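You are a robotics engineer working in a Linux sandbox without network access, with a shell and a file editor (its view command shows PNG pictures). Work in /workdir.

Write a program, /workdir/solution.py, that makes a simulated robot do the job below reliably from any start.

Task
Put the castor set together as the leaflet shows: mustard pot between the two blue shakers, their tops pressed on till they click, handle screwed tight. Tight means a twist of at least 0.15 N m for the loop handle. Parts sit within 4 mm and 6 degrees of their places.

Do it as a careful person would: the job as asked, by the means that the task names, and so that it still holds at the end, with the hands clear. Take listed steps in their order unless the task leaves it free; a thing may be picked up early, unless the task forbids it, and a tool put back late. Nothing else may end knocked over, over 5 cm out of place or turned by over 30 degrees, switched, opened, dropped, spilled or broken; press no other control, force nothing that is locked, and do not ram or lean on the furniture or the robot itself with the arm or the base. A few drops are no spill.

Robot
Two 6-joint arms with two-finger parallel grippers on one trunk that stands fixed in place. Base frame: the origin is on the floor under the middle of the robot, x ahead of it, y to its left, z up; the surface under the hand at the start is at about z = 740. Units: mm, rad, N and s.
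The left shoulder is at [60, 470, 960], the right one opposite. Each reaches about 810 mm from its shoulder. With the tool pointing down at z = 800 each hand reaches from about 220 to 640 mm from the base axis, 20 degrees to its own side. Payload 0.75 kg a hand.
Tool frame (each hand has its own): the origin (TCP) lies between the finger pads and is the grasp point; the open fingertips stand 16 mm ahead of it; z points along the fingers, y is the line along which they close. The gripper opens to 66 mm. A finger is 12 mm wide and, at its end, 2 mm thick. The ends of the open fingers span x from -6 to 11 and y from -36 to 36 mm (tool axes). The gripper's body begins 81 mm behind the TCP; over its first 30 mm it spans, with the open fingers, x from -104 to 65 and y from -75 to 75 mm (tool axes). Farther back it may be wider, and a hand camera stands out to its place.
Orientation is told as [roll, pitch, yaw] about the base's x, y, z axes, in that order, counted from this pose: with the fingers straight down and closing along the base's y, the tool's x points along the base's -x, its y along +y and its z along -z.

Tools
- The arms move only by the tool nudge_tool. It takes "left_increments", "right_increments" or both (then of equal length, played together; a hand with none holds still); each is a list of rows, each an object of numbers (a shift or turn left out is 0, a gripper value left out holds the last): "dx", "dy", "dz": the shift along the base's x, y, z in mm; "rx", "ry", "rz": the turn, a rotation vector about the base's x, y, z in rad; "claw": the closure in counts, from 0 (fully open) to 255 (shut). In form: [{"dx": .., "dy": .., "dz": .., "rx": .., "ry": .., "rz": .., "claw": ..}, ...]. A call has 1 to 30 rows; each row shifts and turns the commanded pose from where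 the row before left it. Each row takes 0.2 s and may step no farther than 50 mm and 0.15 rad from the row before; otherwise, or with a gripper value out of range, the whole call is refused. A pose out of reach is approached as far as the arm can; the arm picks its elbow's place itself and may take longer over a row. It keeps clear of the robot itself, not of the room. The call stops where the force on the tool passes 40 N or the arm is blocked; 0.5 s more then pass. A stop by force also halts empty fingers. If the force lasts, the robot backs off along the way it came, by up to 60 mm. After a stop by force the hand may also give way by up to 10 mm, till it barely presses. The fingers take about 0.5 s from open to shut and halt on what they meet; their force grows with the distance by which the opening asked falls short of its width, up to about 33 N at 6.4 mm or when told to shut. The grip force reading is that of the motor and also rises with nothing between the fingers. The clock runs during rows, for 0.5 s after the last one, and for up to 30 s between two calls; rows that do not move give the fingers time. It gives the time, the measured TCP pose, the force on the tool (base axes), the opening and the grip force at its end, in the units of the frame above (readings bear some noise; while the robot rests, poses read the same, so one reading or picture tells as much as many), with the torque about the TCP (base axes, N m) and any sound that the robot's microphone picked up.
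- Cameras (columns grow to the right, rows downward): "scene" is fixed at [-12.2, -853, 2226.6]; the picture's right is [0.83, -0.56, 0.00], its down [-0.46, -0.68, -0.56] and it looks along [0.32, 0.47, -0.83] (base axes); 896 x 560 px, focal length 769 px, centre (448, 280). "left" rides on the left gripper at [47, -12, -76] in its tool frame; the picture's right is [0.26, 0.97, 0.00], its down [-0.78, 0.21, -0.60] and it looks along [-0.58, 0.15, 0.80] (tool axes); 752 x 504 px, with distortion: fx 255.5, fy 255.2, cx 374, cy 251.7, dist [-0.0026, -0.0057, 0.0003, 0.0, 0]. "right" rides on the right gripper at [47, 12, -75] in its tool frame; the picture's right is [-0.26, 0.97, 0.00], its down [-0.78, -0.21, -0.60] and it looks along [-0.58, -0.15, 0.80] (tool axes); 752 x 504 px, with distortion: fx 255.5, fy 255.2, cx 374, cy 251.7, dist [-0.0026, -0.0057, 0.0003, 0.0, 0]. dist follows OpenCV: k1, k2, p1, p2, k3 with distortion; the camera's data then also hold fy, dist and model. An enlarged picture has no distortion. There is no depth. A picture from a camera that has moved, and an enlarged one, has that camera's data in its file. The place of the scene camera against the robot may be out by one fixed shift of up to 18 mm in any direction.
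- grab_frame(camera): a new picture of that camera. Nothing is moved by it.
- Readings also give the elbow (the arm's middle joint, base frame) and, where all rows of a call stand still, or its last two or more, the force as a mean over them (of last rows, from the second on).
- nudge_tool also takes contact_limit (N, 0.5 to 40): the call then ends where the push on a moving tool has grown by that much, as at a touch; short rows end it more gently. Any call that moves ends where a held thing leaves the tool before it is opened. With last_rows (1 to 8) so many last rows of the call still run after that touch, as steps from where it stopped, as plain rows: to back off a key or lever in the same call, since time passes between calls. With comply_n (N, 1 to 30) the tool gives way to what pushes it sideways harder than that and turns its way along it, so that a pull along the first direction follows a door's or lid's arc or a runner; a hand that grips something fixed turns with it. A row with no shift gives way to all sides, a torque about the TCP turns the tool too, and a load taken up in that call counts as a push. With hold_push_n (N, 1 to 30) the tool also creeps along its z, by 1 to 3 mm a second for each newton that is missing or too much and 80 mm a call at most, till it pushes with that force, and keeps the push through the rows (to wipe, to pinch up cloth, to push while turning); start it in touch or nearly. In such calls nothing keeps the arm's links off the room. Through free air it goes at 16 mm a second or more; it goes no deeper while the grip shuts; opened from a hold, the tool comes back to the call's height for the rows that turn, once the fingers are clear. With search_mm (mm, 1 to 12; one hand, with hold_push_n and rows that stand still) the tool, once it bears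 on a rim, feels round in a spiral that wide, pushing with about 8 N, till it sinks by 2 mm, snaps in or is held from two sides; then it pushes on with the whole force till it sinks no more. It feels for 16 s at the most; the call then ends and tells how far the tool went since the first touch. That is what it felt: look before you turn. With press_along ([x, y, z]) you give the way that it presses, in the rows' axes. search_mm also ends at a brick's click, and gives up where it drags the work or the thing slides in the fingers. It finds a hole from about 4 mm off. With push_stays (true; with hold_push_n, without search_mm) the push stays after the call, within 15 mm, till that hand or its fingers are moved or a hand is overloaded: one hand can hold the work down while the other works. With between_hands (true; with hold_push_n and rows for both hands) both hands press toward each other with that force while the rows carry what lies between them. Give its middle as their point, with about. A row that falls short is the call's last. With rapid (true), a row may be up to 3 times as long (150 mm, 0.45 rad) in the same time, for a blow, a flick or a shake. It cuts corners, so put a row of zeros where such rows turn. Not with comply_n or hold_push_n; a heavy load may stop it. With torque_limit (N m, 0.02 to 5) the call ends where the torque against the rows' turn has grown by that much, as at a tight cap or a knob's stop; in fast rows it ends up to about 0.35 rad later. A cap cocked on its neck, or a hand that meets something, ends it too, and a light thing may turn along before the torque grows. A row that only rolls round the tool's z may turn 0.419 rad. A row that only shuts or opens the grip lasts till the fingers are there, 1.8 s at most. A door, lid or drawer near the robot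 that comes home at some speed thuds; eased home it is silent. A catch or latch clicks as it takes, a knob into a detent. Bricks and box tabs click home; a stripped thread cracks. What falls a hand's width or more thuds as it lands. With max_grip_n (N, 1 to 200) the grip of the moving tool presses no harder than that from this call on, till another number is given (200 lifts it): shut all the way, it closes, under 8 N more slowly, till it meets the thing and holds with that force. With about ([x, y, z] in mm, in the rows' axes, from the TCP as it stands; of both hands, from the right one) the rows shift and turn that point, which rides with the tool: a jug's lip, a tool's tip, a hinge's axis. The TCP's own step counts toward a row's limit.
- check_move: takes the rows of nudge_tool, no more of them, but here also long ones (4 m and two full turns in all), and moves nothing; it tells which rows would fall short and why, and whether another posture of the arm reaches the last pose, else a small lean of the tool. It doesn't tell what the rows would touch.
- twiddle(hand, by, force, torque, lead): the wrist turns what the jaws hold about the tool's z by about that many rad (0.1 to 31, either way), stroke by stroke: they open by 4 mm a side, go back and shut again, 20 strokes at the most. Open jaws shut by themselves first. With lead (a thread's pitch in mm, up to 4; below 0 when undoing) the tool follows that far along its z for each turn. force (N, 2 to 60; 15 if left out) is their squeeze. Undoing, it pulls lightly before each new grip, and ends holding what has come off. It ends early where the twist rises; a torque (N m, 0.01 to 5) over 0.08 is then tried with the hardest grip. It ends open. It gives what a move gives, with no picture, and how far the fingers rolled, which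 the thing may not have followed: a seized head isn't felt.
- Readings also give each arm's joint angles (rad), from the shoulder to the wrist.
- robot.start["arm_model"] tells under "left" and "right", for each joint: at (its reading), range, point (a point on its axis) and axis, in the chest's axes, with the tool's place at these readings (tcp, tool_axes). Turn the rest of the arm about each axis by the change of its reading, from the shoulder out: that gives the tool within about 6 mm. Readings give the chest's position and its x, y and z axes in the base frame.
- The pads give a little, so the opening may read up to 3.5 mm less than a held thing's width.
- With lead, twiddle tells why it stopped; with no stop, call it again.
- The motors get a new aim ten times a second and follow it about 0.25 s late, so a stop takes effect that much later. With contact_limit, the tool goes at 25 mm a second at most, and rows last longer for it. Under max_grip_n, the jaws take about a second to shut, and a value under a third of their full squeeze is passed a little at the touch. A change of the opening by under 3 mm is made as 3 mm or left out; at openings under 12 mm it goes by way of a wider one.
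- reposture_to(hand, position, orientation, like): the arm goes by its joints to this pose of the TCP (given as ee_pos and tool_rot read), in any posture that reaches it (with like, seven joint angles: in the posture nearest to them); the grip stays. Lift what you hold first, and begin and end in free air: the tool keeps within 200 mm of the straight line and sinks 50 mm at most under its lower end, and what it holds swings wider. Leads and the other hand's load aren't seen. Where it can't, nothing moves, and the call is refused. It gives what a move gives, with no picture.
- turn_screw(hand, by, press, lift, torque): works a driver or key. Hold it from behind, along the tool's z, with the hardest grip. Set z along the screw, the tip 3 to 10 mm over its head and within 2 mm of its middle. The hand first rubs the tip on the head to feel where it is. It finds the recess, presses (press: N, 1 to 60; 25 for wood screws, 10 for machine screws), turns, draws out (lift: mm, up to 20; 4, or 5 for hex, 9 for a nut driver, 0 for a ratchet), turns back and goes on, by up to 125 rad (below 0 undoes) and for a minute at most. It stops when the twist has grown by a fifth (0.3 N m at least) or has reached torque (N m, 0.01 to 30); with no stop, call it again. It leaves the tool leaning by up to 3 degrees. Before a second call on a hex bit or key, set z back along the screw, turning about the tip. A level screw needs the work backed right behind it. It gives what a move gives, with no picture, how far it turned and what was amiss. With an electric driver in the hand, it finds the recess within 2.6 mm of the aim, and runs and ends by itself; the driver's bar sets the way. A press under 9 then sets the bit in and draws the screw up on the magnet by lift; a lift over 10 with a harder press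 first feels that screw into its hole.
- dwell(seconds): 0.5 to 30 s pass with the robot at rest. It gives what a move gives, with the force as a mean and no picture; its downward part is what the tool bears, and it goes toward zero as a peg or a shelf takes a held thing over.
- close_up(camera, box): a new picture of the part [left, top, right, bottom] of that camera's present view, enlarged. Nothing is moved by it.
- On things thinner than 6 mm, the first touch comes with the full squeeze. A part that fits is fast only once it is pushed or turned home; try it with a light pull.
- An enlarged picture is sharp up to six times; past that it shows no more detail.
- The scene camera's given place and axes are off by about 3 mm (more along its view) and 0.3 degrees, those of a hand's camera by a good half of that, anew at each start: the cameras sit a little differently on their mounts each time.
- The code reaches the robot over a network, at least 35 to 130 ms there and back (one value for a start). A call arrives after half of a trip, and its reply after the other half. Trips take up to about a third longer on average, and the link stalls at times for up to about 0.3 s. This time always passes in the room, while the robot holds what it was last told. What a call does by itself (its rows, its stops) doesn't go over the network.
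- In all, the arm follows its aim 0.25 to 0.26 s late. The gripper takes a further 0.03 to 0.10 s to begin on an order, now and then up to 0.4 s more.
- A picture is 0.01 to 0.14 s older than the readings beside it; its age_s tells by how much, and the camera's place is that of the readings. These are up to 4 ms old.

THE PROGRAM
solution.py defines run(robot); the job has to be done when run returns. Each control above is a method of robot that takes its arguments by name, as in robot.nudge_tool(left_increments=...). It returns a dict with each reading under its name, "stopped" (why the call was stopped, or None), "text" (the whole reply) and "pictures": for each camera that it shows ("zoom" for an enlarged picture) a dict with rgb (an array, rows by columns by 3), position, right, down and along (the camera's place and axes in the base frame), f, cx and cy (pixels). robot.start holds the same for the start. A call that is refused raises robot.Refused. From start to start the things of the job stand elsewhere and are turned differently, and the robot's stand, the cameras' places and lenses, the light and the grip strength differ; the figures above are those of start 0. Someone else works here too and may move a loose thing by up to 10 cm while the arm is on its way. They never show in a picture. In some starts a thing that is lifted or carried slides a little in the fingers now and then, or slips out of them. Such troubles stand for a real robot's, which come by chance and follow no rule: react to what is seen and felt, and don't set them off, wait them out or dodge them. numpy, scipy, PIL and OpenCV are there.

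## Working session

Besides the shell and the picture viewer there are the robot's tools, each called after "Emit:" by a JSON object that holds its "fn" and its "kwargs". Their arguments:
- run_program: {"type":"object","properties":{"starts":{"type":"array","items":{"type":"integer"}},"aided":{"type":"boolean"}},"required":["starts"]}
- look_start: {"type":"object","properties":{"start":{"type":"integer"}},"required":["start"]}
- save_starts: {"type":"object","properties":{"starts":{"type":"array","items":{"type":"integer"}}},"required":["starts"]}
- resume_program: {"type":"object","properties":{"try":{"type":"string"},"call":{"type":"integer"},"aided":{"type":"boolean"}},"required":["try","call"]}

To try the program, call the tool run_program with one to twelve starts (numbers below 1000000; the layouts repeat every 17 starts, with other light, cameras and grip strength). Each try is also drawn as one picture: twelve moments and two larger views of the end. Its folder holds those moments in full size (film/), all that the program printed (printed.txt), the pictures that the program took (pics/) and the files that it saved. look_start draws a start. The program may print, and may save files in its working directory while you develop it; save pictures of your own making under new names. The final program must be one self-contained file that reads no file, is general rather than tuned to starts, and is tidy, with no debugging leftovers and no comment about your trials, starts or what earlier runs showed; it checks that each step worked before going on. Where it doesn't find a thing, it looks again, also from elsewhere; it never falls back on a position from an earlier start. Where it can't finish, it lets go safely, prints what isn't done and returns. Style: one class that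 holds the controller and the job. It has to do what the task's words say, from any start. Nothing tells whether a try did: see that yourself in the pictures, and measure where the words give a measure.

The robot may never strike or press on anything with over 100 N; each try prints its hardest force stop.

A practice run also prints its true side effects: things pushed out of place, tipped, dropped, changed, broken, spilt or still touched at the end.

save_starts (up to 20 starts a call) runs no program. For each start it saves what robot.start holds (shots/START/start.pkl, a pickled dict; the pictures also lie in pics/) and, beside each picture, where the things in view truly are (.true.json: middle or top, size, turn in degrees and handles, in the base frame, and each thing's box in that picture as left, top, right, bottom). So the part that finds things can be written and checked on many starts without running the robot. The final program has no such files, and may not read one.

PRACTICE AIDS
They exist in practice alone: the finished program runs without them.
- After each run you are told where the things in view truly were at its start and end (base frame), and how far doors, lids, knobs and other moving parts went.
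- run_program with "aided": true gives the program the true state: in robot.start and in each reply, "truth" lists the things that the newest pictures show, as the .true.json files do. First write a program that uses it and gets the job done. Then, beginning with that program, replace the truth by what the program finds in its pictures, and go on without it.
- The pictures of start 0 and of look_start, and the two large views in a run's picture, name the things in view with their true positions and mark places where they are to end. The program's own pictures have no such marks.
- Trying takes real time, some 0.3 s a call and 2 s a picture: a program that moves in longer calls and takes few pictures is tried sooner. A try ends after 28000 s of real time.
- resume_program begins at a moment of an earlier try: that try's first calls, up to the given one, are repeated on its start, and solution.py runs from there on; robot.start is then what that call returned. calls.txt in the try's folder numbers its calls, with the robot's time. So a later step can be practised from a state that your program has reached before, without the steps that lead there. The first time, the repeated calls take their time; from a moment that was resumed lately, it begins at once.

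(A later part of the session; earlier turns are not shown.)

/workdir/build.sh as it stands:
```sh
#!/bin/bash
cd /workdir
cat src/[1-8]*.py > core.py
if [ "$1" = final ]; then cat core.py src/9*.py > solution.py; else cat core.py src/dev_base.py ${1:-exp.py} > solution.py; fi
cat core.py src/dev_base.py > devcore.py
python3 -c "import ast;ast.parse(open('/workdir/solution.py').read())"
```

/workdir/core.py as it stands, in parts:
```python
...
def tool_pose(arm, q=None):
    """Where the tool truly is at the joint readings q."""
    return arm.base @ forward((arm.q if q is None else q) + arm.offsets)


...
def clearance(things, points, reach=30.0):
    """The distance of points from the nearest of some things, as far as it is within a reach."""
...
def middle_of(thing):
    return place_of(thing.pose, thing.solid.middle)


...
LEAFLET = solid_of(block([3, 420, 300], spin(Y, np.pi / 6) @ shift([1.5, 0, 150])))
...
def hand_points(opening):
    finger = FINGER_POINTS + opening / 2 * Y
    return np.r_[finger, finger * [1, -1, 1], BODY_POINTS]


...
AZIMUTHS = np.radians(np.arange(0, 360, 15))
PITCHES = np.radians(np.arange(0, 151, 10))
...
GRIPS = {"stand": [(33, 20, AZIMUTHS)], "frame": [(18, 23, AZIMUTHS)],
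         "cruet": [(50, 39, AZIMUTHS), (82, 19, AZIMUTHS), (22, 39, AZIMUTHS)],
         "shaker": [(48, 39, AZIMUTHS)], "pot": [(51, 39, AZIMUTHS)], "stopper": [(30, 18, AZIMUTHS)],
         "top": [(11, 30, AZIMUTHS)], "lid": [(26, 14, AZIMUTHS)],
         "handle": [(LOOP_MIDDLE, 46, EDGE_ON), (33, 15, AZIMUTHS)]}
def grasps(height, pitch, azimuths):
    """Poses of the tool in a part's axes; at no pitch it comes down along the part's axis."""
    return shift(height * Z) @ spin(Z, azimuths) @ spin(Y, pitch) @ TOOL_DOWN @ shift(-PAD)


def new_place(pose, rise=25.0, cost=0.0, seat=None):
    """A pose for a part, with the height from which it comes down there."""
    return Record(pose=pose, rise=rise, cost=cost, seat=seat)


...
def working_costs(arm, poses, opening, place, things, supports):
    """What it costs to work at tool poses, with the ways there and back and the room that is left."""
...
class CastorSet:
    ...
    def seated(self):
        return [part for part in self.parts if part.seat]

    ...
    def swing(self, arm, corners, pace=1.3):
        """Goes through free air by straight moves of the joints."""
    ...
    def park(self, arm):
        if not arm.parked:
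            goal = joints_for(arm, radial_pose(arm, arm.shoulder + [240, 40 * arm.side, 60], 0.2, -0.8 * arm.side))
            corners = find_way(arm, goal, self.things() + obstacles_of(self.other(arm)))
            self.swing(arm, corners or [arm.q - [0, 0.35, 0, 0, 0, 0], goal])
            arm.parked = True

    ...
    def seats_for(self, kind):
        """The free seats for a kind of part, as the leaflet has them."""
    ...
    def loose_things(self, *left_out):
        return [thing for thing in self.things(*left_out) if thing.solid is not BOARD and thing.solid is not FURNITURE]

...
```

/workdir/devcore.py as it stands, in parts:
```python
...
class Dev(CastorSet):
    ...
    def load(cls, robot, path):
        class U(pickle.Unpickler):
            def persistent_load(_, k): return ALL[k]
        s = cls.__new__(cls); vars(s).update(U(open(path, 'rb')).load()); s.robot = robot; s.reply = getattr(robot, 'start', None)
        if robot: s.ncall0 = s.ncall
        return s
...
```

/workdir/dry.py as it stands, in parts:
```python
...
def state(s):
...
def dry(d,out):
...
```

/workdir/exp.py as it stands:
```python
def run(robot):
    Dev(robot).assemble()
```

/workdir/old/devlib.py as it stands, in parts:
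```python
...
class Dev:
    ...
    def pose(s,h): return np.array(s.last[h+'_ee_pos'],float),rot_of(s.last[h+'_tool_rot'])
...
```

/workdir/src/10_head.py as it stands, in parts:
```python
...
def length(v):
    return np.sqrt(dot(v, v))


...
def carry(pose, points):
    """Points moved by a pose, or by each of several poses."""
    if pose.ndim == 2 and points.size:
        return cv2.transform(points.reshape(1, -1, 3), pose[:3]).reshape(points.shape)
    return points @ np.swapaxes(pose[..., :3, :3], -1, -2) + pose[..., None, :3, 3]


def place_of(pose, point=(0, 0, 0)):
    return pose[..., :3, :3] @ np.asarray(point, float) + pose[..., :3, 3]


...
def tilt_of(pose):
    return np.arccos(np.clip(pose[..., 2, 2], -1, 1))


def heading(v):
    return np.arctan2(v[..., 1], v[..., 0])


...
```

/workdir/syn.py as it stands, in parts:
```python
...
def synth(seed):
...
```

```bash
cd /workdir; cat src/40_parts*; cat syn.py; cat dry.py; cat why.py
```

```text
# ---------------------------------------------------------------- the parts and the gripper

TABLE_TOP, BOARD_TOP, TABLE_CORNER = 740.0, 749.0, np.array([160.0, -800.0])
RING_PLACES = [spin(Z, 0.4 * np.pi * ring) @ shift(57.2 * X) for ring in range(5)]

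# For each kind of part: its host, its height on that, how far over its seat it enters, and the rim's radius.
SEATS = {"frame": ("stand", 42.2, 35, 9), "cruet": ("frame", -28.2, 37, 23), "shaker": ("frame", -28.2, 37, 23),
         "pot": ("frame", -28.2, 37, 23), "stopper": ("cruet", 80.3, 13, 12), "top": ("shaker", 64, 10, 15),
         "lid": ("pot", 52, 6, 20), "handle": ("stand", 68.3, 9, 9)}
RING_ORDER = ["cruet", "cruet", "shaker", "pot", "shaker"]
RESTING_TILTS = {"cruet": 1.57, "shaker": 1.57, "pot": 1.57, "stopper": 1.57, "handle": 1.64}
LEAFLET_ORDER = ["stand", "frame", "cruet", "cruet", "shaker", "shaker", "pot", "stopper", "stopper", "top", "top",
                 "lid", "handle"]

SOLIDS = {
    "stand": solid_of(lathe([
        0, 0, 82, 0, 83, 2.5, 80.5, 6, 83.3, 11, 85, 17, 85, 20.5, 80.3, 20.5, 79.8, 14, 16, 14, 12.5, 20, 8, 24.3,
        10.2, 32.5, 8, 38, 11, 42.2, 3.9, 42.2, 3.9, 74.5, 3.1, 77.2, 0, 77.2])),
    "frame": solid_of(
        lathe([4.6, 0, 12.5, 0, 13.2, 7.5, 10.9, 9.6, 10.8, 20.5, 12, 23.7, 4.6, 23.7]),
        *[lathe([21.3, 0, 23.5, 0, 23.5, 8.8, 21.3, 9], place) for place in RING_PLACES],
        *[lathe([0, -46, 2.4, -46, 2.4, -23, 0, -23], place @ shift(3.3 * Z) @ spin(Y, np.pi / 2))
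          for place in RING_PLACES]),
    "cruet": solid_of(lathe([
        0, 0, 17.8, 0, 19.4, 2.5, 19.6, 54, 19.4, 59, 18, 63.5, 13.8, 68.5, 10.7, 73, 9.3, 77.5, 9.2, 86.5,
        11.4, 90.7, 11.9, 93.3, 6.1, 93.3, 6.1, 70, 0, 70])),
    "shaker": solid_of(lathe([
        0, 0, 17.8, 0, 19.4, 2, 19.4, 55, 15.4, 64, 12, 64, 11.9, 73, 10.9, 74.1, 9, 74.1, 9, 73.8, 0, 73.8])),
    "pot": solid_of(lathe([0, 0, 17.8, 0, 19.6, 2, 19.8, 58, 14.4, 58, 14.4, 20, 0, 20])),
    "stopper": solid_of(lathe([
        0, 0, 4.1, 0, 5.4, 2.2, 5.4, 13, 9, 13, 9, 16, 4.9, 18, 4.9, 20, 9.2, 25.5, 9.2, 34.2, 3.8, 40.2, 0, 40.2])),
    "top": solid_of(lathe([
        12.3, 0, 15.2, 0, 14.7, 3.2, 14.5, 12, 13.8, 15.3, 12.2, 18.6, 8, 21.5, 4.5, 22.5, 0, 22.9, 0, 11, 12.3, 11],
        dots=[0.15, 22.9, 0, 4.05, 22.6, 0.15, 9.7, 20.4, 0.6])),
    "lid": solid_of(lathe([
        0, 0, 13.6, 0, 13.6, 6, 19, 6.5, 19, 8.3, 14, 13.2, 5, 16.3, 4.1, 19.5, 6.9, 21.2, 6.9, 29, 3.3, 32, 0, 32.4])),
    "handle": solid_of(
        lathe([3.8, 0, 9.8, 0, 11, 1.5, 9.2, 14, 4.8, 22, 4.6, 45.5, 7.7, 51.3, 4.5, 57.5, 5.7, 69, 0, 69, 0, 12, 3.8, 12]),
        lathe(circle(19, 0, 3.9), shift(90.5 * Z) @ spin(X, np.pi / 2)),
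        lathe([0, 109.5, 2.7, 110.6, 3.8, 113.3, 2.7, 116, 0, 117])),
}

BOARD = solid_of(block([840, 260, 8], shift(-5 * Z)), block([828, 248, 1.2], shift(-0.6 * Z)),
                 block([60, 102, 16], shift([374, -47, 8])), lathe([0, 0, 3.5, 0, 3.5, 12, 0, 12], shift(-345 * X)))
LEAFLET = solid_of(block([3, 420, 300], spin(Y, np.pi / 6) @ shift([1.5, 0, 150])))
FURNITURE = solid_of(block([1000, 1600, 40], shift([500, 0, TABLE_TOP - 20])),
                     block([400, 1400, 45], shift([-22, 0, 812])))

# Convex pieces of the gripper in the tool's axes, each as sections (z, range of x, range of y).
FINGER = [[(15.5, (-3.5, 6.5), (0, 2)), (-36, (-21.5, 18), (4.3, 24)), (-57, (-28, 22), (6.2, 26))],
          [(-38, (0, 18), (4.5, 24.5)), (-46, (0, 25.5), (5.2, 26)), (-57, (-28, 27.5), (6.2, 26)),
           (-80, (-21, 21), (7, 26))]]
HAND_BODY = [[(-74, (-22, 22), (-76, 76)), (-103, (-22, 22), (-76, 76))],
             [(-72, (20, 63), (-25, 25)), (-97, (20, 63), (-25, 25))],
             [(-93, (-108, -90), (-25, 25)), (-118, (-118, 0), (-25, 25)), (-142, (-80, 0), (-25, 25))],
             [(-103, (-38, 30), (-36, 36)), (-230, (-45, 45), (-45, 45))]]
SIGHT_STEPS = np.r_[np.arange(1.5, 30, 1.5), np.arange(30, 200, 4.0)]


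def new_part(kind):
    """A part that is yet to be found."""
    return Record(kind=kind, solid=SOLIDS[kind], pose=np.eye(4), lost=True, seat=None, clicked=False, failed=[])


def hull_of(thing):
    return carry(thing.pose, thing.solid.hull)


def corners_of(sections):
    return np.array([(x, y, z) for z, xs, ys in sections for x in xs for y in ys], float)


def finger_pieces(opening):
    return [(corners_of(piece) + opening / 2 * Y) * [1, side, 1] for piece in FINGER for side in (-1, 1)]


def arm_pieces(arm):
    """Convex pieces that enclose an arm's links and hand, as their corners in the base frame."""
    q, tool = arm.q + arm.offsets, tool_pose(arm)
    elbow = place_of(arm.base @ spin(Z, q[0]) @ spin(Y, q[1] + ELBOW_BEND), UPPER_ARM * Z)
    joints = [arm.shoulder - 130 * Z, arm.shoulder, elbow, place_of(tool, -HAND * Z)]
    ball = 58 * unit(np.array(list(product((-1.0, 0.0, 1.0), repeat=3))))
    return ([np.r_[a + ball, b + ball] for a, b in zip(joints, joints[1:])]
            + [carry(tool, piece) for piece in finger_pieces(arm.opening) + [*map(corners_of, HAND_BODY)]])


def planes_of(pieces, margin, eye):
    """The planes round each of some convex pieces, in the axes of a camera."""
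    hulls = [ConvexHull(carry(inverse(eye), piece)).equations - [0, 0, 0, margin] for piece in pieces]
    return [np.unique(hull.round(5), axis=0).astype("f4") for hull in hulls]


def scattered(sections, spacing):
    """Points all over a piece of the gripper, closer together towards the fingertips."""
    corners = corners_of(sections)
    shares = np.array([(a, b, 12 - a - b) for a in range(13) for b in range(13 - a)]) / 12
    points = (shares @ corners[ConvexHull(corners).simplices]).reshape(-1, 3)
    cells = np.round(points / (spacing + 0.1 * (15.5 - points[:, 2:])))
    return np.r_[corners, points[np.unique(cells, axis=0, return_index=True)[1]]]


FINGER_POINTS = np.concatenate([scattered(piece, 3) for piece in FINGER])
BODY_POINTS = np.concatenate([scattered(piece, 6) for piece in HAND_BODY])
BODY_CORNERS = np.concatenate([corners_of(piece) for piece in HAND_BODY])
HAND_SOLID = solid_of(block([44, 118, 95], shift(-32 * Z)), block([185, 155, 70], shift([-27, 0, -107])),
                      block([100, 100, 130], shift(-190 * Z)))
FOREARM_SOLID = solid_of(block([100, 100, FOREARM + 50], shift(FOREARM / 2 * Z)))


def hand_points(opening):
    finger = FINGER_POINTS + opening / 2 * Y
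    return np.r_[finger, finger * [1, -1, 1], BODY_POINTS]


def obstacles_of(arm):
    """An arm's hand and forearm, as things to keep clear of."""
    q = arm.q + arm.offsets
    elbow = arm.base @ spin(Z, q[0]) @ spin(Y, q[1] + ELBOW_BEND) @ shift(UPPER_ARM * Z)
    return [Record(solid=HAND_SOLID, pose=tool_pose(arm)),
            Record(solid=FOREARM_SOLID, pose=elbow @ spin(Y, q[2] - ELBOW_BEND))]

# synthetic layouts: parts' places mixed between the known layouts
from dry import *
S=[state(s) for s in range(17)]
def synth(seed):
    r=np.random.default_rng(seed); d=state(r.integers(17)); B=d.room[0].pose; L=d.room[1].pose
    move=shift([r.normal()*10,r.normal()*25,0])@turn(Z*r.normal()*.03,place_of(B))
    d.room[0].pose=B=move@B; d.room[1].pose=L=move@L; d.ground=ground_of(d.room); done=[]
    for i,p in enumerate(d.parts):
        for k in range(300):
            o=S[r.integers(17)]; same=[q for q in o.parts if q.kind==p.kind]; q=same[r.integers(len(same))]
            if q.kind=='cruet' and .3<tilt_of(q.pose)<1.3: p.pose=L@shift(Y*r.normal()*70)@inverse(o.room[1].pose)@q.pose
            else:
                p.pose=B@inverse(o.room[0].pose)@q.pose
                special=(q.kind=='handle' and tilt_of(q.pose)<.2) or (q.kind=='stopper' and tilt_of(q.pose)<.2 and q.pose[2,3]<745) or (q.kind=='lid' and tilt_of(q.pose)>.2)
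                if not special:
                    j=8 if q.kind in('stand','shaker','top','pot') else 25
                    p.pose=shift([*r.normal(size=2)*j,0])@turn(Z*r.uniform(-3,3),middle_of(p))@p.pose
                    h=ground_height(d.ground,hull_of(p))
                    if np.ptp(h)>2 and q.kind not in('stand','frame'): continue
                    p.pose=lay_down(p.solid,p.pose[None],d.ground)[0]
                    if clearance([d.room[1]],hull_of(p)).min()<3 or place_of(inverse(L),middle_of(p))[0]>-10 and abs(place_of(inverse(L),middle_of(p))[1])<215: continue
            if min(length(middle_of(p)-a.shoulder) for a in d.arms.values())>785: continue
            if all(clearance([t],carry(p.pose,p.solid.edges[::3,0])).min()>10 and clearance([p],hull_of(t)).min()>10 for t in done): break
        else: return None
        done.append(p)
    return d
if __name__=='__main__':
  for s in (range(int(sys.argv[1]),int(sys.argv[2])) if sys.argv[1]!='l' else map(int,sys.argv[2:])):
    d=synth(s)
    if d is None: continue
    t0=time.time(); out=[]; dry(d,out)
    print(s,'%ds'%(time.time()-t0),'|'.join(out),flush=True)
# dry run of the planner on the old detection states
from devcore import *
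def state(s):
    d=Dev.load(None,f'st/det{s}.pkl'); d.log=lambda *a:None
    old=d.parts; d.parts=[]
    for k in LEAFLET_ORDER:
        o=next(p for p in old if p.kind==k); old=[p for p in old if p is not o]
        p=new_part(k); p.pose=o.pose; p.lost=False; d.parts.append(p)
    d.stand,d.handle=d.parts[0],d.parts[-1]; d.slides=0; d.chance=np.random.default_rng(0)
    for a in d.arms.values(): a.plan=None
    return d
def dry(d,out):
    if d.overhang(place_of(d.stand.pose))>7:
        def grip(plan): raise StopIteration(plan)
        d.grip=grip
        try: d.steady_stand()
        except StopIteration as e: plan=e.args[0]; out.append('slide %s%s'%(plan.arm.hand[0],(place_of(plan.place.pose)-place_of(d.stand.pose))[:2].round())); d.stand.pose=plan.place.pose
        except RuntimeError: out.append('SLIDE-FAIL')
    for kind in LEAFLET_ORDER[1:]:
        for k in range(7):
            try: plan=d.plan(kind)
            except RuntimeError: out.append(kind[:3].upper()+'-FAIL'); break
            plan.part.pose=plan.put@inverse(plan.grasp); plan.part.seat=plan.place.seat
            if k==0: out.append(kind[:3]+(':%.1f'%plan.cost if plan.cost>1.5 else ''))
            out[-1]+=' %s%s%d'%('' if plan.part.kind==kind else '['+plan.part.kind+']',plan.arm.hand[0].upper(),round(np.degrees(plan.pitch)))+('' if plan.part.seat else '>'+('l' if tilt_of(plan.part.pose)>1 else ''))
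            if plan.part.seat: break
    try: p=plan_stroke(d.arms.values(),d.handle,d.things(d.handle)); out.append('stroke %s %.1f t%d'%(p.arm.hand[0],p.cost,np.degrees(tilt_of(d.handle.pose@p.grasp@TOOL_DOWN))))
    except RuntimeError: out.append('STROKE-FAIL')
if __name__=='__main__':
  for s in map(int,sys.argv[1:] or range(17)):
    d=state(s); t0=time.time(); out=[]; dry(d,out)
    print(s,'%ds'%(time.time()-t0),'|'.join(out),flush=True)
from dry import *
for s in map(int,sys.argv[2:]):
    d=state(s)
    for p in d.parts: p.seat=None
    sup=[t for t in d.room if t.solid is not LEAFLET]
    for p in d.parts:
        if p.kind!=sys.argv[1]: continue
        print(s,middle_of(p),'axis',p.pose[:3,2],'dist',[round(length((middle_of(p)-a.shoulder)[:2])) for a in d.arms.values()],'leaflet gap',clearance([d.room[1]],carry(p.pose,p.solid.hull),99).min().round())
        for name,th in (('all',d.loose_things(p)),('leaflet only',[d.room[1]]),('none',[])):
          out=[]
          for a in d.arms.values():
            for h,w,sides in GRIPS[p.kind]:
                for pitch in np.r_[PITCHES,-PITCHES[1:]]:
                    T=p.pose@grasps(h,pitch,sides); c=working_costs(a,T,w+12,new_place(p.pose),th,sup)
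                    for o,l in ((w+10,1),(w,-1.5)): c[clearance([p],carry(T,hand_points(o)),5).min(1)<l]=np.inf
                    if np.isfinite(c.min()): out.append('%s%d/%d:%.1f'%(a.hand[0],h,round(np.degrees(pitch)),c.min()))
          print('   ',name,len(out),*out[:14])
          if out: break
```

```bash
cd /workdir; nproc; free -m; cat > why2.py <<'E'
from syn import *
import dry as D
def report(d,kind):
    sup=[t for t in d.room if t.solid is not LEAFLET]
    goals=[new_place(seat.host.pose@seat.pose,seat.entry+25,seat=seat) for seat in d.seats_for(kind)]
    print('  ',kind,'stand',place_of(d.stand.pose).round(),'goals',len(goals))
    for p in d.parts:
        if p.kind!=kind or p.seat: continue
        print('    at',middle_of(p),'axis',(p.pose[:3,2]*10).round(),'dist',[round(length((middle_of(p)-a.shoulder)[:2])) for a in d.arms.values()],'leaflet gap',clearance([d.room[1]],carry(p.pose,p.solid.hull),99).min().round())
        fixed=[d.room[1],d.stand]+d.seated()
        for name,th in (('all',d.loose_things(p)),('fixed',fixed),('leaflet',[d.room[1]]),('none',[])):
          out=[]
          for a in d.arms.values():
            for h,w,sides in GRIPS[p.kind]:
                for pitch in np.r_[PITCHES,-PITCHES[1:]]:
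                    T=p.pose@grasps(h,pitch,sides); c=working_costs(a,T,w+12,new_place(p.pose),th,sup)
                    for o,l in ((w+10,1),(w,-1.5)): c[clearance([p],carry(T,hand_points(o)),5).min(1)<l]=np.inf
                    if np.isfinite(c.min()): out.append('%s%d/%d:%.1f'%(a.hand[0],h,round(np.degrees(pitch)),c.min()))
          print('      pick',name,len(out),*out[:6])
          if out: break
        out=[]
        for g in goals:
          for a in d.arms.values():
            for h,w,sides in GRIPS[p.kind]:
                for pitch in np.r_[PITCHES,-PITCHES[1:]]:
                    c=working_costs(a,g.pose@grasps(h,pitch,AZIMUTHS),w+8,g,d.loose_things(p),sup)
                    if np.isfinite(c.min()): out.append('%s%d/%d:%.1f'%(a.hand[0],h,round(np.degrees(pitch)),c.min()))
        print('      put',len(out),*out[:6])
        break
for s in map(int,sys.argv[1:]):
    d=synth(s); print(s); plan0=d.plan
    def plan(kind):
        try: return plan0(kind)
        except RuntimeError: report(d,kind); raise KeyboardInterrupt
    d.plan=plan
    out=[]
    try: dry(d,out); print(out[-1],place_of(d.stand.pose))
    except KeyboardInterrupt: pass
E
export OMP_NUM_THREADS=1 OPENBLAS_NUM_THREADS=1
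(python3 why2.py 5 19 33 38 77 153 8 20 71 83 130 > w1.txt 2>&1 &
python3 why2.py 16 31 76 110 125 41 64 133 82 106 119 23 > w2.txt 2>&1; wait); cat w1.txt w2.txt
```

```text
2
               total        used        free      shared  buff/cache   available
Mem:            3984         374        3495          13         366        3610
Swap:              0           0           0
5
   lid stand [528.  44. 749.] goals 1
    at [ 678.1 -124.   760.3] axis [5. 0. 9.] dist [857, 708] leaflet gap 35.0
      pick all 3 r26/70:2.2 r26/-70:1.3 r26/-80:0.7
      put 14 l26/20:3.4 l26/30:0.2 l26/40:0.1 l26/50:0.2 l26/60:0.3 l26/70:0.4
19
   lid stand [468.  71. 749.] goals 1
    at [ 675.3 -129.8  760.3] axis [5. 0. 9.] dist [859, 703] leaflet gap 50.0
      pick all 3 r26/70:1.8 r26/-70:1.1 r26/-80:0.6
      put 16 l26/0:8.4 l26/10:0.2 l26/20:0.0 l26/30:0.1 l26/40:0.1 l26/50:0.2
33
   lid stand [463. 142. 749.] goals 1
    at [672.8 -92.2 760.3] axis [ 5. -0.  9.] dist [832, 720] leaflet gap 27.0
      pick all 3 r26/70:2.2 r26/-70:2.4 r26/-80:2.3
      put 17 l26/0:0.1 l26/10:0.0 l26/20:0.0 l26/30:0.1 l26/40:0.1 l26/50:0.2
38
   lid stand [476.  17. 749.] goals 1
    at [ 739.5 -273.4  760.4] axis [6. 1. 8.] dist [1007, 707] leaflet gap 99.0
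      pick all 3 r26/80:1.8 r26/-80:1.8 r26/-90:0.8
      put 16 l26/10:1.9 l26/20:0.1 l26/30:0.1 l26/40:0.1 l26/50:0.2 l26/60:0.3
77
   lid stand [513. 122. 749.] goals 1
    at [658.  -51.7 760.3] axis [ 5. -0.  9.] dist [793, 730] leaflet gap 45.0
      pick all 2 r26/70:3.6 r26/-80:2.8
      put 16 l26/10:0.4 l26/20:0.0 l26/30:0.1 l26/40:0.1 l26/50:0.2 l26/60:0.3
153
   lid stand [513.  38. 749.] goals 1
    at [ 697.3 -100.   760.3] axis [5. 0. 9.] dist [855, 737] leaflet gap 35.0
      pick all 0
      pick fixed 0
      pick leaflet 0
      pick none 0
      put 14 l26/20:10.0 l26/30:0.5 l26/40:0.1 l26/50:0.3 l26/60:0.7 l26/70:1.3
8
   cruet stand [502.  13. 749.] goals 2
    at [711.1  70.1 783. ] axis [8. 0. 6.] dist [764, 846] leaflet gap -1.0
      pick all 0
      pick fixed 0
      pick leaflet 0
      pick none 0
      put 79 l50/10:1.5 l50/20:0.5 l50/30:0.6 l50/40:0.7 l50/50:0.6 l50/60:0.5
20
   cruet stand [ 485. -140.  749.] goals 2
    at [ 772.3 -445.   759.6] axis [ 6. -8.  0.] dist [1159, 713] leaflet gap 99.0
      pick all 0
      pick fixed 0
      pick leaflet 0
      pick none 0
      put 81 l50/30:5.8 l50/40:1.0 l50/50:0.7 l50/60:0.6 l50/-30:5.4 l50/-40:0.8
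71
   cruet stand [418. -82. 749.] goals 2
    at [693.9  50.7 783.2] axis [ 8. -1.  6.] dist [760, 820] leaflet gap -1.0
      pick all 0
      pick fixed 0
      pick leaflet 0
      pick none 0
      put 92 l50/40:3.3 l50/-40:3.1 l50/-50:1.2 l82/40:4.1 l82/50:0.4 l82/60:0.3
83
   cruet stand [521.  57. 749.] goals 2
    at [719.  108.9 783. ] axis [8. 0. 6.] dist [751, 877] leaflet gap -1.0
      pick all 0
      pick fixed 0
      pick leaflet 1 l22/-100:2.7
      put 78 l50/30:7.8 l50/40:1.5 l50/50:1.3 l50/-30:9.8 l50/-40:1.3 l50/-50:1.2
130
   cruet stand [487.  84. 749.] goals 2
    at [721.7 119.2 778.5] axis [9. 1. 5.] dist [749, 886] leaflet gap -1.0
      pick all 0
      pick fixed 0
      pick leaflet 0
      pick none 0
      put 79 l50/20:2.1 l50/30:0.7 l50/40:0.7 l50/50:1.3 l50/-20:2.1 l50/-30:0.7
16
   stopper stand [553. 164. 749.] goals 1
    at [663.6  61.7 769.1] axis [ 0.  0. 10.] dist [729, 804] leaflet gap 58.0
      pick all 0
      pick fixed 0
      pick leaflet 3 l30/50:1.8 l30/-50:2.0 l30/-60:0.9
      put 19 l30/0:0.1 l30/10:0.0 l30/20:0.0 l30/30:0.1 l30/40:0.1 l30/50:0.2
31
   stopper stand [516. 141. 749.] goals 1
    at [653.7  -8.3 769.1] axis [ 0. -0. 10.] dist [762, 752] leaflet gap 56.0
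      pick all 0
      pick fixed 0
      pick leaflet 0
      pick none 0
      put 28 l30/10:1.5 l30/20:0.1 l30/30:0.1 l30/40:0.1 l30/50:0.2 l30/60:0.3
76
   stopper stand [558. 154. 749.] goals 1
    at [716.4 -89.4 760.3] axis [-0.  0. 10.] dist [862, 759] leaflet gap 19.0
      pick all 0
      pick fixed 0
      pick leaflet 0
      pick none 0
      put 21 l30/20:1.1 l30/30:0.1 l30/40:0.1 l30/50:0.2 l30/60:0.3 l30/70:0.4
110
   stopper stand [476.  42. 749.] goals 1
    at [665.4 -40.1 760.1] axis [-0. -0. 10.] dist [792, 742] leaflet gap 57.0
      pick all 0
      pick fixed 0
      pick leaflet 0
      pick none 0
      put 24 l30/0:2.0 l30/10:0.0 l30/20:0.0 l30/30:0.1 l30/40:0.1 l30/50:0.2
125
   stopper stand [490.  40. 749.] goals 1
    at [ 522.  -394.5  749.1] axis [10.  2.  0.] dist [980, 468] leaflet gap 99.0
      pick all 0
      pick fixed 0
      pick leaflet 0
      pick none 0
      put 31 l30/20:1.4 l30/30:0.1 l30/40:0.1 l30/50:0.2 l30/60:0.3 l30/70:0.4
41
   shaker stand [594.  56. 749.] goals 1
    at [564.5 -96.5 786. ] axis [-0. -0. 10.] dist [759, 628] leaflet gap 99.0
      pick all 12 r48/10:6.4 r48/20:0.5 r48/30:0.1 r48/40:0.1 r48/50:0.2 r48/-10:7.3
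      put 0
64
   shaker stand [599. -40. 749.] goals 1
    at [ 509.2 -232.7  786. ] axis [-0.  0. 10.] dist [834, 508] leaflet gap 99.0
      pick all 14 r48/0:0.0 r48/10:0.0 r48/20:0.0 r48/30:0.1 r48/40:0.1 r48/50:0.2
      put 0
133
   shaker stand [603. -39. 749.] goals 1
    at [ 517.9 -187.8  786. ] axis [-0.  0. 10.] dist [802, 538] leaflet gap 99.0
      pick all 14 r48/0:0.0 r48/10:0.0 r48/20:0.0 r48/30:0.1 r48/40:0.1 r48/50:0.2
      put 0
82
   pot stand [608.  63. 749.] goals 1
    at [ 632.1 -225.5  778. ] axis [-0.  0. 10.] dist [900, 622] leaflet gap 99.0
      pick all 13 r51/10:3.2 r51/20:0.2 r51/30:0.1 r51/40:0.1 r51/50:0.2 r51/60:0.4
      put 0
106
   pot stand [612. 141. 749.] goals 1
    at [ 620.7 -139.5  778. ] axis [ 0.  0. 10.] dist [828, 651] leaflet gap 89.0
      pick all 11 r51/20:2.5 r51/30:0.1 r51/40:0.1 r51/50:0.2 r51/60:0.5 r51/-20:2.3
      put 0
119
   pot stand [612.  28. 749.] goals 1
    at [ 625.2 -272.5  778. ] axis [ 0.  0. 10.] dist [933, 599] leaflet gap 98.0
      pick all 13 r51/10:0.6 r51/20:0.0 r51/30:0.1 r51/40:0.1 r51/50:0.2 r51/60:0.3
      put 0
23
   handle stand [424.  -4. 749.] goals 1
    at [477.9 390.9 756.2] axis [-9.  5. -1.] dist [426, 957] leaflet gap 99.0
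      pick all 0
      pick fixed 0
      pick leaflet 0
      pick none 0
      put 63 l90/10:6.5 l90/20:0.4 l90/30:0.1 l90/40:0.1 l90/50:0.2 l90/60:0.3
```

```bash
cd /workdir; export OMP_NUM_THREADS=1 OPENBLAS_NUM_THREADS=1; cat > t.py <<'E'
from dry import *
for s in range(17):
    d=state(s); B=d.room[0].pose
    print(s,'board',place_of(B)[:2].round(),'%d'%np.degrees(heading(B[:3,0])),'stand',place_of(d.stand.pose)[:2].round(),end=' | ')
    for p in d.parts[1:]:
        dist=min(length((middle_of(p)-a.shoulder)[:2]) for a in d.arms.values())
        if dist>660: print(p.kind[:3],middle_of(p).round(),'t%d'%np.degrees(tilt_of(p.pose)),'d%d'%dist,end='; ')
    print()
E
python3 t.py; python3 dry.py
```

```text
0 board [503.  17.] -84 stand [462.   9.] | cru [ 722. -341.  759.] t92 d674; lid [ 662. -140.  760.] t29 d686; 
1 board [524.  56.] -88 stand [485.  52.] | cru [638. 115. 796.] t0 d678; sto [ 668. -171.  760.] t0 d677; 
2 board [524. -33.] -88 stand [465. -31.] | sto [ 644. -141.  770.] t0 d669; 
3 board [570. -43.] -90 stand [452. -58.] | cru [ 659. -192.  796.] t0 d660; cru [635. -29. 796.] t0 d724; lid [ 627. -101.  765.] t0 d676; 
4 board [558.  -9.] -83 stand [455. -31.] | cru [686. -90. 796.] t0 d732; cru [ 785. -304.  760.] t89 d743; 
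5 board [509.  16.] -92 stand [498.  17.] | 
6 board [508. 105.] -88 stand [498. 105.] | cru [597. -42. 796.] t0 d686; cru [683.  29. 784.] t49 d763; sto [ 637. -147.  770.] t0 d661; 
7 board [534.  50.] -89 stand [466.  92.] | cru [ 663. -163.  796.] t0 d676; 
8 board [531. -14.] -88 stand [402. -25.] | cru [649.  -2. 796.] t0 d752; cru [654. 165. 795.] t0 d667; lid [548. -18. 766.] t0 d665; 
9 board [542. 142.] -87 stand [532. 141.] | cru [648. -23. 796.] t0 d738; cru [667.  79. 796.] t0 d722; sha [562.   2. 786.] t0 d685; 
10 board [520.  29.] -88 stand [510.  30.] | cru [ 708. -140.  777.] t63 d727; 
11 board [542.  49.] -89 stand [414.  48.] | cru [590.  27. 795.] t0 d690; cru [721. 159. 782.] t56 d731; sto [ 649. -170.  769.] t0 d661; lid [ 688. -242.  760.] t37 d668; 
12 board [544.  48.] -91 stand [534.  48.] | cru [ 715. -124.  781.] t55 d741; 
13 board [516. -21.] -85 stand [506. -21.] | cru [689. 130. 779.] t61 d715; 
14 board [545.  73.] -93 stand [535.  73.] | cru [ 654. -154.  796.] t0 d672; 
15 board [ 555. -161.] -91 stand [ 519. -177.] | cru [ 676. -162.  796.] t0 d688; 
16 board [492. -64.] -86 stand [551. -63.] | 
0 1s fra L30|cru R-20|cru:4.6 R-120>l R-40|sha:1.5 R-20|sha:3.0 R30|pot R-40|sto R-20|sto R-30|top R-20|top:2.3 R30|lid:5.1 R-60> L-30|han L40|stroke l 1.4 t22
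1 3s fra L-20|cru L-40|cru R-30|sha:1.6 R-20|sha:4.0 R10> L-20|pot R-40|sto R40|sto:6.6 R90>l L-90|top R-20|top:3.3 R0> L-20|lid R-40|han:4.5 L-70> L-20|stroke l 1.1 t20
2 0s fra L-30|cru R30|cru R10|sha R-20|sha:2.1 R-20|pot R-30|sto R-30|sto R40|top R-20|top R-20|lid R-30|han L-30|stroke r 1.1 t20
3 2s slide r[36.  0.]|fra L-40|cru R-40|cru R-50|sha R-10|sha R-20|pot R20|sto R-30|sto:6.2 R-90>l R40|top R10|top R-20|lid R-50|han L-40|stroke r 1.1 t17
4 2s slide r[24.  0.]|fra L-30|cru R-60|cru [pot]R30> R-140>l R40|sha R10|sha:1.8 R-40|pot L-20|sto R-20|sto R-30|top R10|top R-40|lid R-30|han:3.7 L-70|stroke r 1.3 t20
5 3s fra L-30|cru R-20|cru:4.5 R120>l R-40|sha:2.6 R30|sha:3.7 R0> L-10|pot:2.9 R10> L-30|sto R-20|sto R-30|top R-50|top:3.1 R0> L-10|lid:2.7 R10> L-30|han L50|stroke l 1.6 t28
6 4s fra L-10|cru R-40|CRU-FAIL|sha:1.5 R-70|sha:4.1 R30> L-70|pot:2.6 R-10> L0|sto:2.0 R-90|STO-FAIL|top R-50|top L-50|lid:2.5 R0> L0|han L40|stroke l 0.8 t14
7 1s fra L-10|cru R-30|cru R-40|sha:1.6 R-60|sha:3.3 R10> L0|pot:2.8 R20> L-10|sto R-30|sto R-40|top R-50|top:2.0 L40|lid L30|han L-60|stroke l 0.5 t8
8 0s slide l[44. 48.]|fra L-20|cru:1.9 R-60|cru L-40|sha R-10|sha:1.6 R-60|pot R-20|sto R-30|sto R-40|top R-10|top R-50|lid R-50|han L60|stroke l 1.0 t17
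9 1s fra L-10|cru:2.5 R-60|cru L-60|sha:3.3 L-60|sha:4.6 R-40> L-30|pot:2.9 R-30> L-20|sto R-60|sto R-60|top L30|top L-40|lid L30|han L20|stroke l 0.8 t14
10 1s fra L-30|cru R-30|cru:7.4 R-100>l L40|sha:1.9 R-50|sha:3.9 R10> L-70|pot:3.2 R-10> L-40|sto R-30|sto R-40|top R-50|top:2.2 L-60|lid R-50|han L40|stroke l 1.5 t25
11 2s slide l[48.  0.]|fra L-20|cru L-50|cru:5.1 L-110>l R40|sha:1.6 R-60|sha:3.6 R-10> L10|pot R-40|sto R40|sto R40|top R30|top:3.2 R0> L10|lid:4.0 R-70> R-40|han:2.4 L-80|stroke l 0.9 t14
12 3s fra L-30|cru L60|cru [pot]R-20> R-100>l L40|sha:1.6 R-60|sha:6.4 R-20> L30|pot R50|sto R-50|sto:2.7 R0> L30|top R-30|top:5.4 R-60|lid R-40|han:3.5 L50> L-30|stroke l 1.8 t28
13 1s fra L-40|cru R-30|cru:4.9 L-110>l R40|sha:2.0 R30|sha:2.0 R30|pot:3.4 R10> L40|sto R-20|sto R-20|top R30|top R30|lid:1.5 R40|han:1.6 L-60|stroke r 1.6 t28
14 1s fra L30|cru R-40|cru R-40|sha:2.6 L-70|sha:4.3 R-10> L-40|pot:3.0 R20> L30|sto R-40|sto R-80|top L-50|top:2.9 L-50|lid:2.7 R-10> L30|han L50|stroke l 1.4 t22
15 1s fra R-50|cru R0|cru R-50|sha R10|sha R-10|pot R-20|sto R-20|sto R-80|top R10|top R-10|lid R-20|han:5.0 L-70> R-30|stroke r 0.5 t8
16 1s fra L-50|cru R20|cru R30|sha R-70|sha:4.1 R0> L-60|pot R-40|sto R20|sto R30|top R30|top:3.6 R0> L-50|lid R-50|han L-70|stroke r 1.7 t28
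```

```bash
cd /workdir; python3 - <<'E'
import pickle
s=pickle.load(open('shots/0/start.pkl','rb'))
m=s['arm_model']['left']
for k,v in m.items(): print(k,v)
E
cat > t.py <<'E'
from devcore import *
import glob
best=[]
for f in glob.glob('runs/03[34]*/views/*.pkl'):
    v=pickle.load(open(f,'rb'))
    if hasattr(v,'q'): best.append((v.q[1],v.q[2],v.q[4],f))
np.set_printoptions(precision=3)
for b in sorted(best)[-5:]: print(b)
print(sorted(best,key=lambda b:b[1])[:3]); print(sorted(best,key=lambda b:b[2])[:3])
E
python3 t.py; cat src/45_fit*
```

```text
at [1.04667, 0.22515, 0.0, 1.22819, 0.00227, 1.70135, 1.04528]
range [[-3.05433, 3.05433], [-1.81514, 1.22173], [0.0, 0.0], [0.03491, 3.10669], [-3.05433, 3.05433], [-1.8326, 2.19911], [-3.05433, 3.05433]]
point [[60.0, 470.0, -48.0], [60.0, 470.0, 0.0], [60.0, 470.0, 0.0], [122.6, 361.7, 279.1], [222.0, 189.8, 302.5], [271.6, 103.8, 314.3], [270.8, 104.9, 209.5]]
axis [[0.0, 0.0, -1.0], [0.8658, 0.5004, 0.0], [0.0, 0.0, 0.0], [0.8658, 0.5004, 0.0], [-0.4969, 0.8598, -0.1171], [0.8659, 0.5001, -0.0023], [0.0086, -0.0102, 0.9999]]
slides [False, False, False, False, False, False, False]
tcp [270.0, 105.8, 114.5]
tool_axes [[-1.0, 0.001, 0.0078], [0.0011, 0.9999, 0.0102], [-0.0078, 0.0102, -0.9999]]
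(np.float64(1.0166585466134799), np.float64(0.9437514322056446), np.float64(1.0345198110128297), 'runs/034_start22/views/0280.pkl')
(np.float64(1.023511775282139), np.float64(0.6879356834465895), np.float64(0.6229894527062918), 'runs/034_start26/views/0291.pkl')
(np.float64(1.0318666919030564), np.float64(0.8721196156135451), np.float64(0.67400936238148), 'runs/034_start17/views/0647.pkl')
(np.float64(1.038846690726067), np.float64(0.4682407908360369), np.float64(1.6504152660915963), 'runs/033_start8/views/1274.pkl')
(np.float64(1.0389002478767042), np.float64(0.46812817678276036), np.float64(1.6504127285213663), 'runs/033_start8/views/1273.pkl')
[(np.float64(0.8534852108026916), np.float64(0.43227885048509096), np.float64(1.5911492611611002), 'runs/034_start27/views/0541.pkl'), (np.float64(0.8530290316130373), np.float64(0.43284729256263565), np.float64(1.5908734774458355), 'runs/034_start27/views/0536.pkl'), (np.float64(0.8484802770607582), np.float64(0.4377240968701997), np.float64(1.590450633401744), 'runs/034_start27/views/0520.pkl')]
[(np.float64(0.9340466498237101), np.float64(1.085103156011398), np.float64(0.19282550700978912), 'runs/033_start8/views/0208.pkl'), (np.float64(0.8366883668420668), np.float64(1.1950251053797947), np.float64(0.2241439734414677), 'runs/034_start26/views/0565.pkl'), (np.float64(0.83699154915105), np.float64(1.1944255345752546), np.float64(0.22430616747644663), 'runs/034_start26/views/0563.pkl')]
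# ---------------------------------------------------------------- fitting shapes to pictures

def visible_edges(view, thing, others=(), most=300):
    """Points on those edges of a thing that a picture shows, in its own axes, with runs and normals."""
    solid = thing.solid
    rays = place_of(inverse(thing.pose), place_of(view.pose)) - solid.edges[:, 0]
    first, second = dot(solid.edges[:, 2], rays) > 0, dot(solid.edges[:, 3], rays) > 0
    chosen = np.flatnonzero((first != second) | ((solid.styles != SMOOTH) & first))
    chosen = chosen[in_sight(view, carry(thing.pose, solid.edges[chosen, 0]))]
    thinning = max(len(chosen) / most, 1.0)
    chosen = chosen[np.arange(len(chosen)) * 0.618034 % 1 <= 1 / thinning]
    sight = solid.edges[chosen, :1] + unit(rays[chosen])[:, None] * SIGHT_STEPS[:, None]
    chosen = chosen[clearance([thing, *others], carry(thing.pose, sight), 0).min(1) > -0.45]
    normals = np.cross(solid.edges[chosen, 1], unit(rays[chosen]))
    return Record(points=solid.edges[chosen, 0], runs=solid.edges[chosen, 1], normals=unit(normals),
                  lengths=length(normals) * thinning, outer=(first != second)[chosen],
                  dotted=solid.styles[chosen] == DOTTED)


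def in_sight(view, points):
    """Which points lie in the picture and are not hidden by the robot."""
    pixels, depth = project(view, points)
    x, y = np.moveaxis(pixels, -1, 0)
    seen = (depth > 20) & (x >= 0) & (y >= 0) & (x < view.size[0] - 1) & (y < view.size[1] - 1)
    doubtful = seen.copy()
    if view.clear is not None:
        doubtful[seen] = view.clear[y[seen].astype(int), x[seen].astype(int)] == 0
    rays = carry(inverse(view.pose), points[doubtful]).astype("f4").T
    free = np.ones(rays.shape[1], bool)
    for planes in view.blockers if len(free) else ():
        heights = planes[:, 3]
        rates = planes[:, :3] @ rays / -heights[:, None]
        free &= rates[heights > 0].min(0, initial=1e9) < rates[heights < 0].max(0, initial=1.0)
    seen[doubtful] = free
    return seen


def clear_pixels(view):
    """The mask of the pixels that do not show the robot."""
    grid = np.dstack(np.meshgrid(*(np.linspace(1, size - 2, size // 5) for size in view.size)))
    far = carry(view.pose, 1500 * rays_of(view, grid))
    return cv2.resize(in_sight(view, far).astype(np.uint8), view.size)


def prepare_edges(view):
    """Marks the ridges of a picture's colour slope, each with twice its angle and its strength."""
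    image = cv2.GaussianBlur(np.sqrt(view.rgb.astype("f4") + 8), (0, 0), 1.2)
    slope_x, slope_y = cv2.Sobel(image, -1, 1, 0), cv2.Sobel(image, -1, 0, 1)
    xx, yy, xy = (cv2.transform(a * b, np.ones((1, 3))) for a, b in
                  ((slope_x, slope_x), (slope_y, slope_y), (slope_x, slope_y)))
    power, angles = xx + yy, cv2.phase(xx - yy, 2 * xy)
    columns, rows = np.meshgrid(*(np.arange(size, dtype="f4") for size in view.size))
    right, down = 1.8 * np.cos(angles / 2), 1.8 * np.sin(angles / 2)
    beside = np.maximum(*(cv2.remap(power, columns + way * right, rows + way * down, cv2.INTER_LINEAR)
                          for way in (1, -1)))
    floor = 20 * float(np.percentile(power[::4, ::4], 35)) + 0.1
    strength = (power > beside) * power / (power + floor)
    view.ridges = (128.5 + 127 * cv2.merge([np.cos(angles) * strength, np.sin(angles) * strength])).astype(np.uint8)
    return view


def unpacked(ridges):
    """The cosines and sines, scaled by strength, that some ridges hold as bytes."""
    return cv2.split((ridges.astype("f4") - 128) / 127)


def dot_gaps(view):
    """Maps how many eighths of a pixel each one is from the nearest small dark dot."""
    if not hasattr(view, "dots"):
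        grey, blobs = np.log(cv2.cvtColor(view.rgb, cv2.COLOR_RGB2GRAY).astype("f4") + 20), 0
        for size in (1.3, 2.6):
            soft = cv2.GaussianBlur(grey, (0, 0), size)
            xx, yy, xy = (cv2.Sobel(soft, -1, *order) * size ** 2 / 4 for order in ((2, 0), (0, 2), (1, 1)))
            blobs = np.maximum(blobs, (xx + yy) / 2 - 1.5 * cv2.magnitude((xx - yy) / 2, xy))
        peaks = (blobs > 0.018) & (blobs == cv2.dilate(blobs, np.ones((5, 5))))
        view.dots = cv2.convertScaleAbs(cv2.distanceTransform((~peaks).astype(np.uint8), cv2.DIST_L2, 5), alpha=8)
    return view.dots


def edge_response(view, pose, edges, offsets):
    """How clearly the picture shows an edge at offsets (mm) from each expected one, from 0 to 1."""
    pixels, beside, ahead = project(view, carry(pose, edges.points + 0.1 * np.array(
        [0 * edges.runs, edges.normals, edges.runs])))[0].astype("f4")
    spots = pixels.T[..., None] + (beside - pixels).T[..., None] * (10 * offsets).astype("f4")
    cosine, sine = unpacked(cv2.remap(view.ridges, *spots, cv2.INTER_LINEAR, borderValue=(128, 128)))
    angle = 2 * heading(ahead - pixels)[:, None] + np.pi
    strength = cv2.magnitude(cosine, sine)
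    agreement = (cosine * np.cos(angle) + sine * np.sin(angle)) / (strength + 1e-6)
    response = strength * np.exp(6 * (agreement - 1))
    if edges.dotted.any():
        gaps = cv2.remap(dot_gaps(view), *spots, cv2.INTER_LINEAR, borderValue=255) / 80 / length(beside - pixels)[:, None]
        response[edges.dotted] = 1 / (1 + np.square(gaps[edges.dotted] / 1.3))
    return response


def best_step(slopes, weights, response, offsets, blur):
    """Tries many steps at random, to find about where the most edges agree."""
    chance = np.random.default_rng(0)
    pitch = offsets[1] - offsets[0]
    soft = cv2.GaussianBlur(cv2.dilate(response, np.ones((1, 2 * int(0.7 * blur / pitch) + 1))), (0, 1), 0.7 * blur / pitch)
    step, rows = np.zeros(6), np.arange(len(soft))[:, None]
    for width in (1.0, 1.0, 0.5, 0.25):
        steps = np.r_[[step], step + width * chance.normal(size=(250, 6))]
        columns = ((slopes @ steps.T - offsets[0]) / pitch + 0.5).astype(int).clip(0, len(offsets) - 1)
        step = steps[np.argmax(weights @ soft[rows, columns] - 0.5 * dot(steps, steps))]
    return step


def fit(thing, views, others, spread, blurs=(1.2, 0.8, 0.5), axes=None):
    """Moves a thing till its edges lie on those in the pictures, and scores how well they do.

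    The spread tells how far it may be from its pose now: three shifts and three turns, in the axes
    given (its own, at its middle, if none are). Each blur (mm) makes one round.
    """
    axes = thing.pose @ shift(thing.solid.middle) if axes is None else axes
    spread, start, moved = np.array(spread, float), thing.pose, np.zeros(6)
    thing.score, thing.evidence = 0.0, 0.0
    for number, blur in enumerate(blurs):
        reach = 3 * blur + (0 if number else 2.5 * max(spread[:3].max(), 0.5 * thing.solid.radius * spread[3:5].max()))
        offsets = np.linspace(-reach, reach, 2 * int(reach / 0.25) + 1)
        if number < 2:
            seen = [(view, visible_edges(view, thing, others, 250 if number else 100)) for view in views]
            seen = [(view, edges) for view, edges in seen if len(edges.points) > 4]
        if not seen:
            return thing
        points, normals, lengths = (np.concatenate([getattr(edges, key) for _, edges in seen])
                                    for key in ("points", "normals", "lengths"))
        local = inverse(axes) @ thing.pose
        normals = normals @ local[:3, :3].T
        slopes = np.c_[normals, np.cross(carry(local, points), normals)] * spread
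        response = np.concatenate([edge_response(view, thing.pose, edges, offsets) for view, edges in seen])
        weights = lengths / lengths.sum() * min(lengths.sum(), 150) / 1.5
        step = np.zeros(6) if number else best_step(slopes, weights, response, offsets, blur)
        for _ in range(5):
            gaps = (offsets - (slopes @ step)[:, None]).astype("f4")
            pull = response * np.exp(np.maximum(gaps * gaps * (-0.5 / blur ** 2), -12))
            near = np.square(np.square(pull + 1e-3))
            gap, support = dot(near, gaps) / near.sum(1), pull.max(1)
            weighted = slopes.T * weights * support / blur ** 2
            step = step + np.linalg.solve(weighted @ slopes + np.eye(6), weighted @ gap - moved - step)
        moved = moved + step
        change = moved * spread
        thing.pose = axes @ shift(change[:3]) @ turn(change[3:]) @ inverse(axes) @ start
        thing.score, thing.evidence = weights @ support / weights.sum(), lengths.sum()
    return thing



def refit(thing, views, others, spread, axes=None):
    """Fits a thing near its pose, or up to four times as far off where that suits the pictures clearly better."""
    spread = np.array(spread, float)
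    far = fit(fit(copy(thing), views, others, 4 * spread, (2.0, 1.2), axes), views, others, spread, axes=axes)
    if far.score > 1.12 * fit(thing, views, others, spread, axes=axes).score + 0.01:
        vars(thing).update(vars(far))
    return thing
```

```bash
cd /workdir; cp exp.py old/exp_main.py; cat > exp2.py <<'E'

def run(robot):
    d = Dev(robot); arm = d.arms['left']; np.set_printoptions(precision=3)
    d.park(arm)
    def show(tag): print(tag, arm.q, 'aim', arm.aim, place_of(tool_pose(arm)).round(), d.reply['left_contact_force'], d.reply['left_joint angles'][1])
    for sh in (1.0, 1.15, 1.2, 1.22, 1.235, 1.25, 1.27):
        try: d.swing(arm, [np.array([0.0, sh, 0.62, 0, 0.2, 0])], 0.6)
        except RuntimeError as e: print(e)
        show(sh)
    for el in (0.7, 0.76, 0.66, 0.55):
        try: d.swing(arm, [np.array([0.0, 1.2, el, 0, 0.2, 0])], 0.6)
        except RuntimeError as e: print(e)
        show(el)
    for wp in (0.15, 0.1, 0.05, 0.0, -0.1):
        try: d.swing(arm, [np.array([0.0, 1.15, 0.76, 0, wp, 0])], 0.6)
        except RuntimeError as e: print(e)
        show(wp)
E
./build.sh exp2.py
```

```text
(no output)
```

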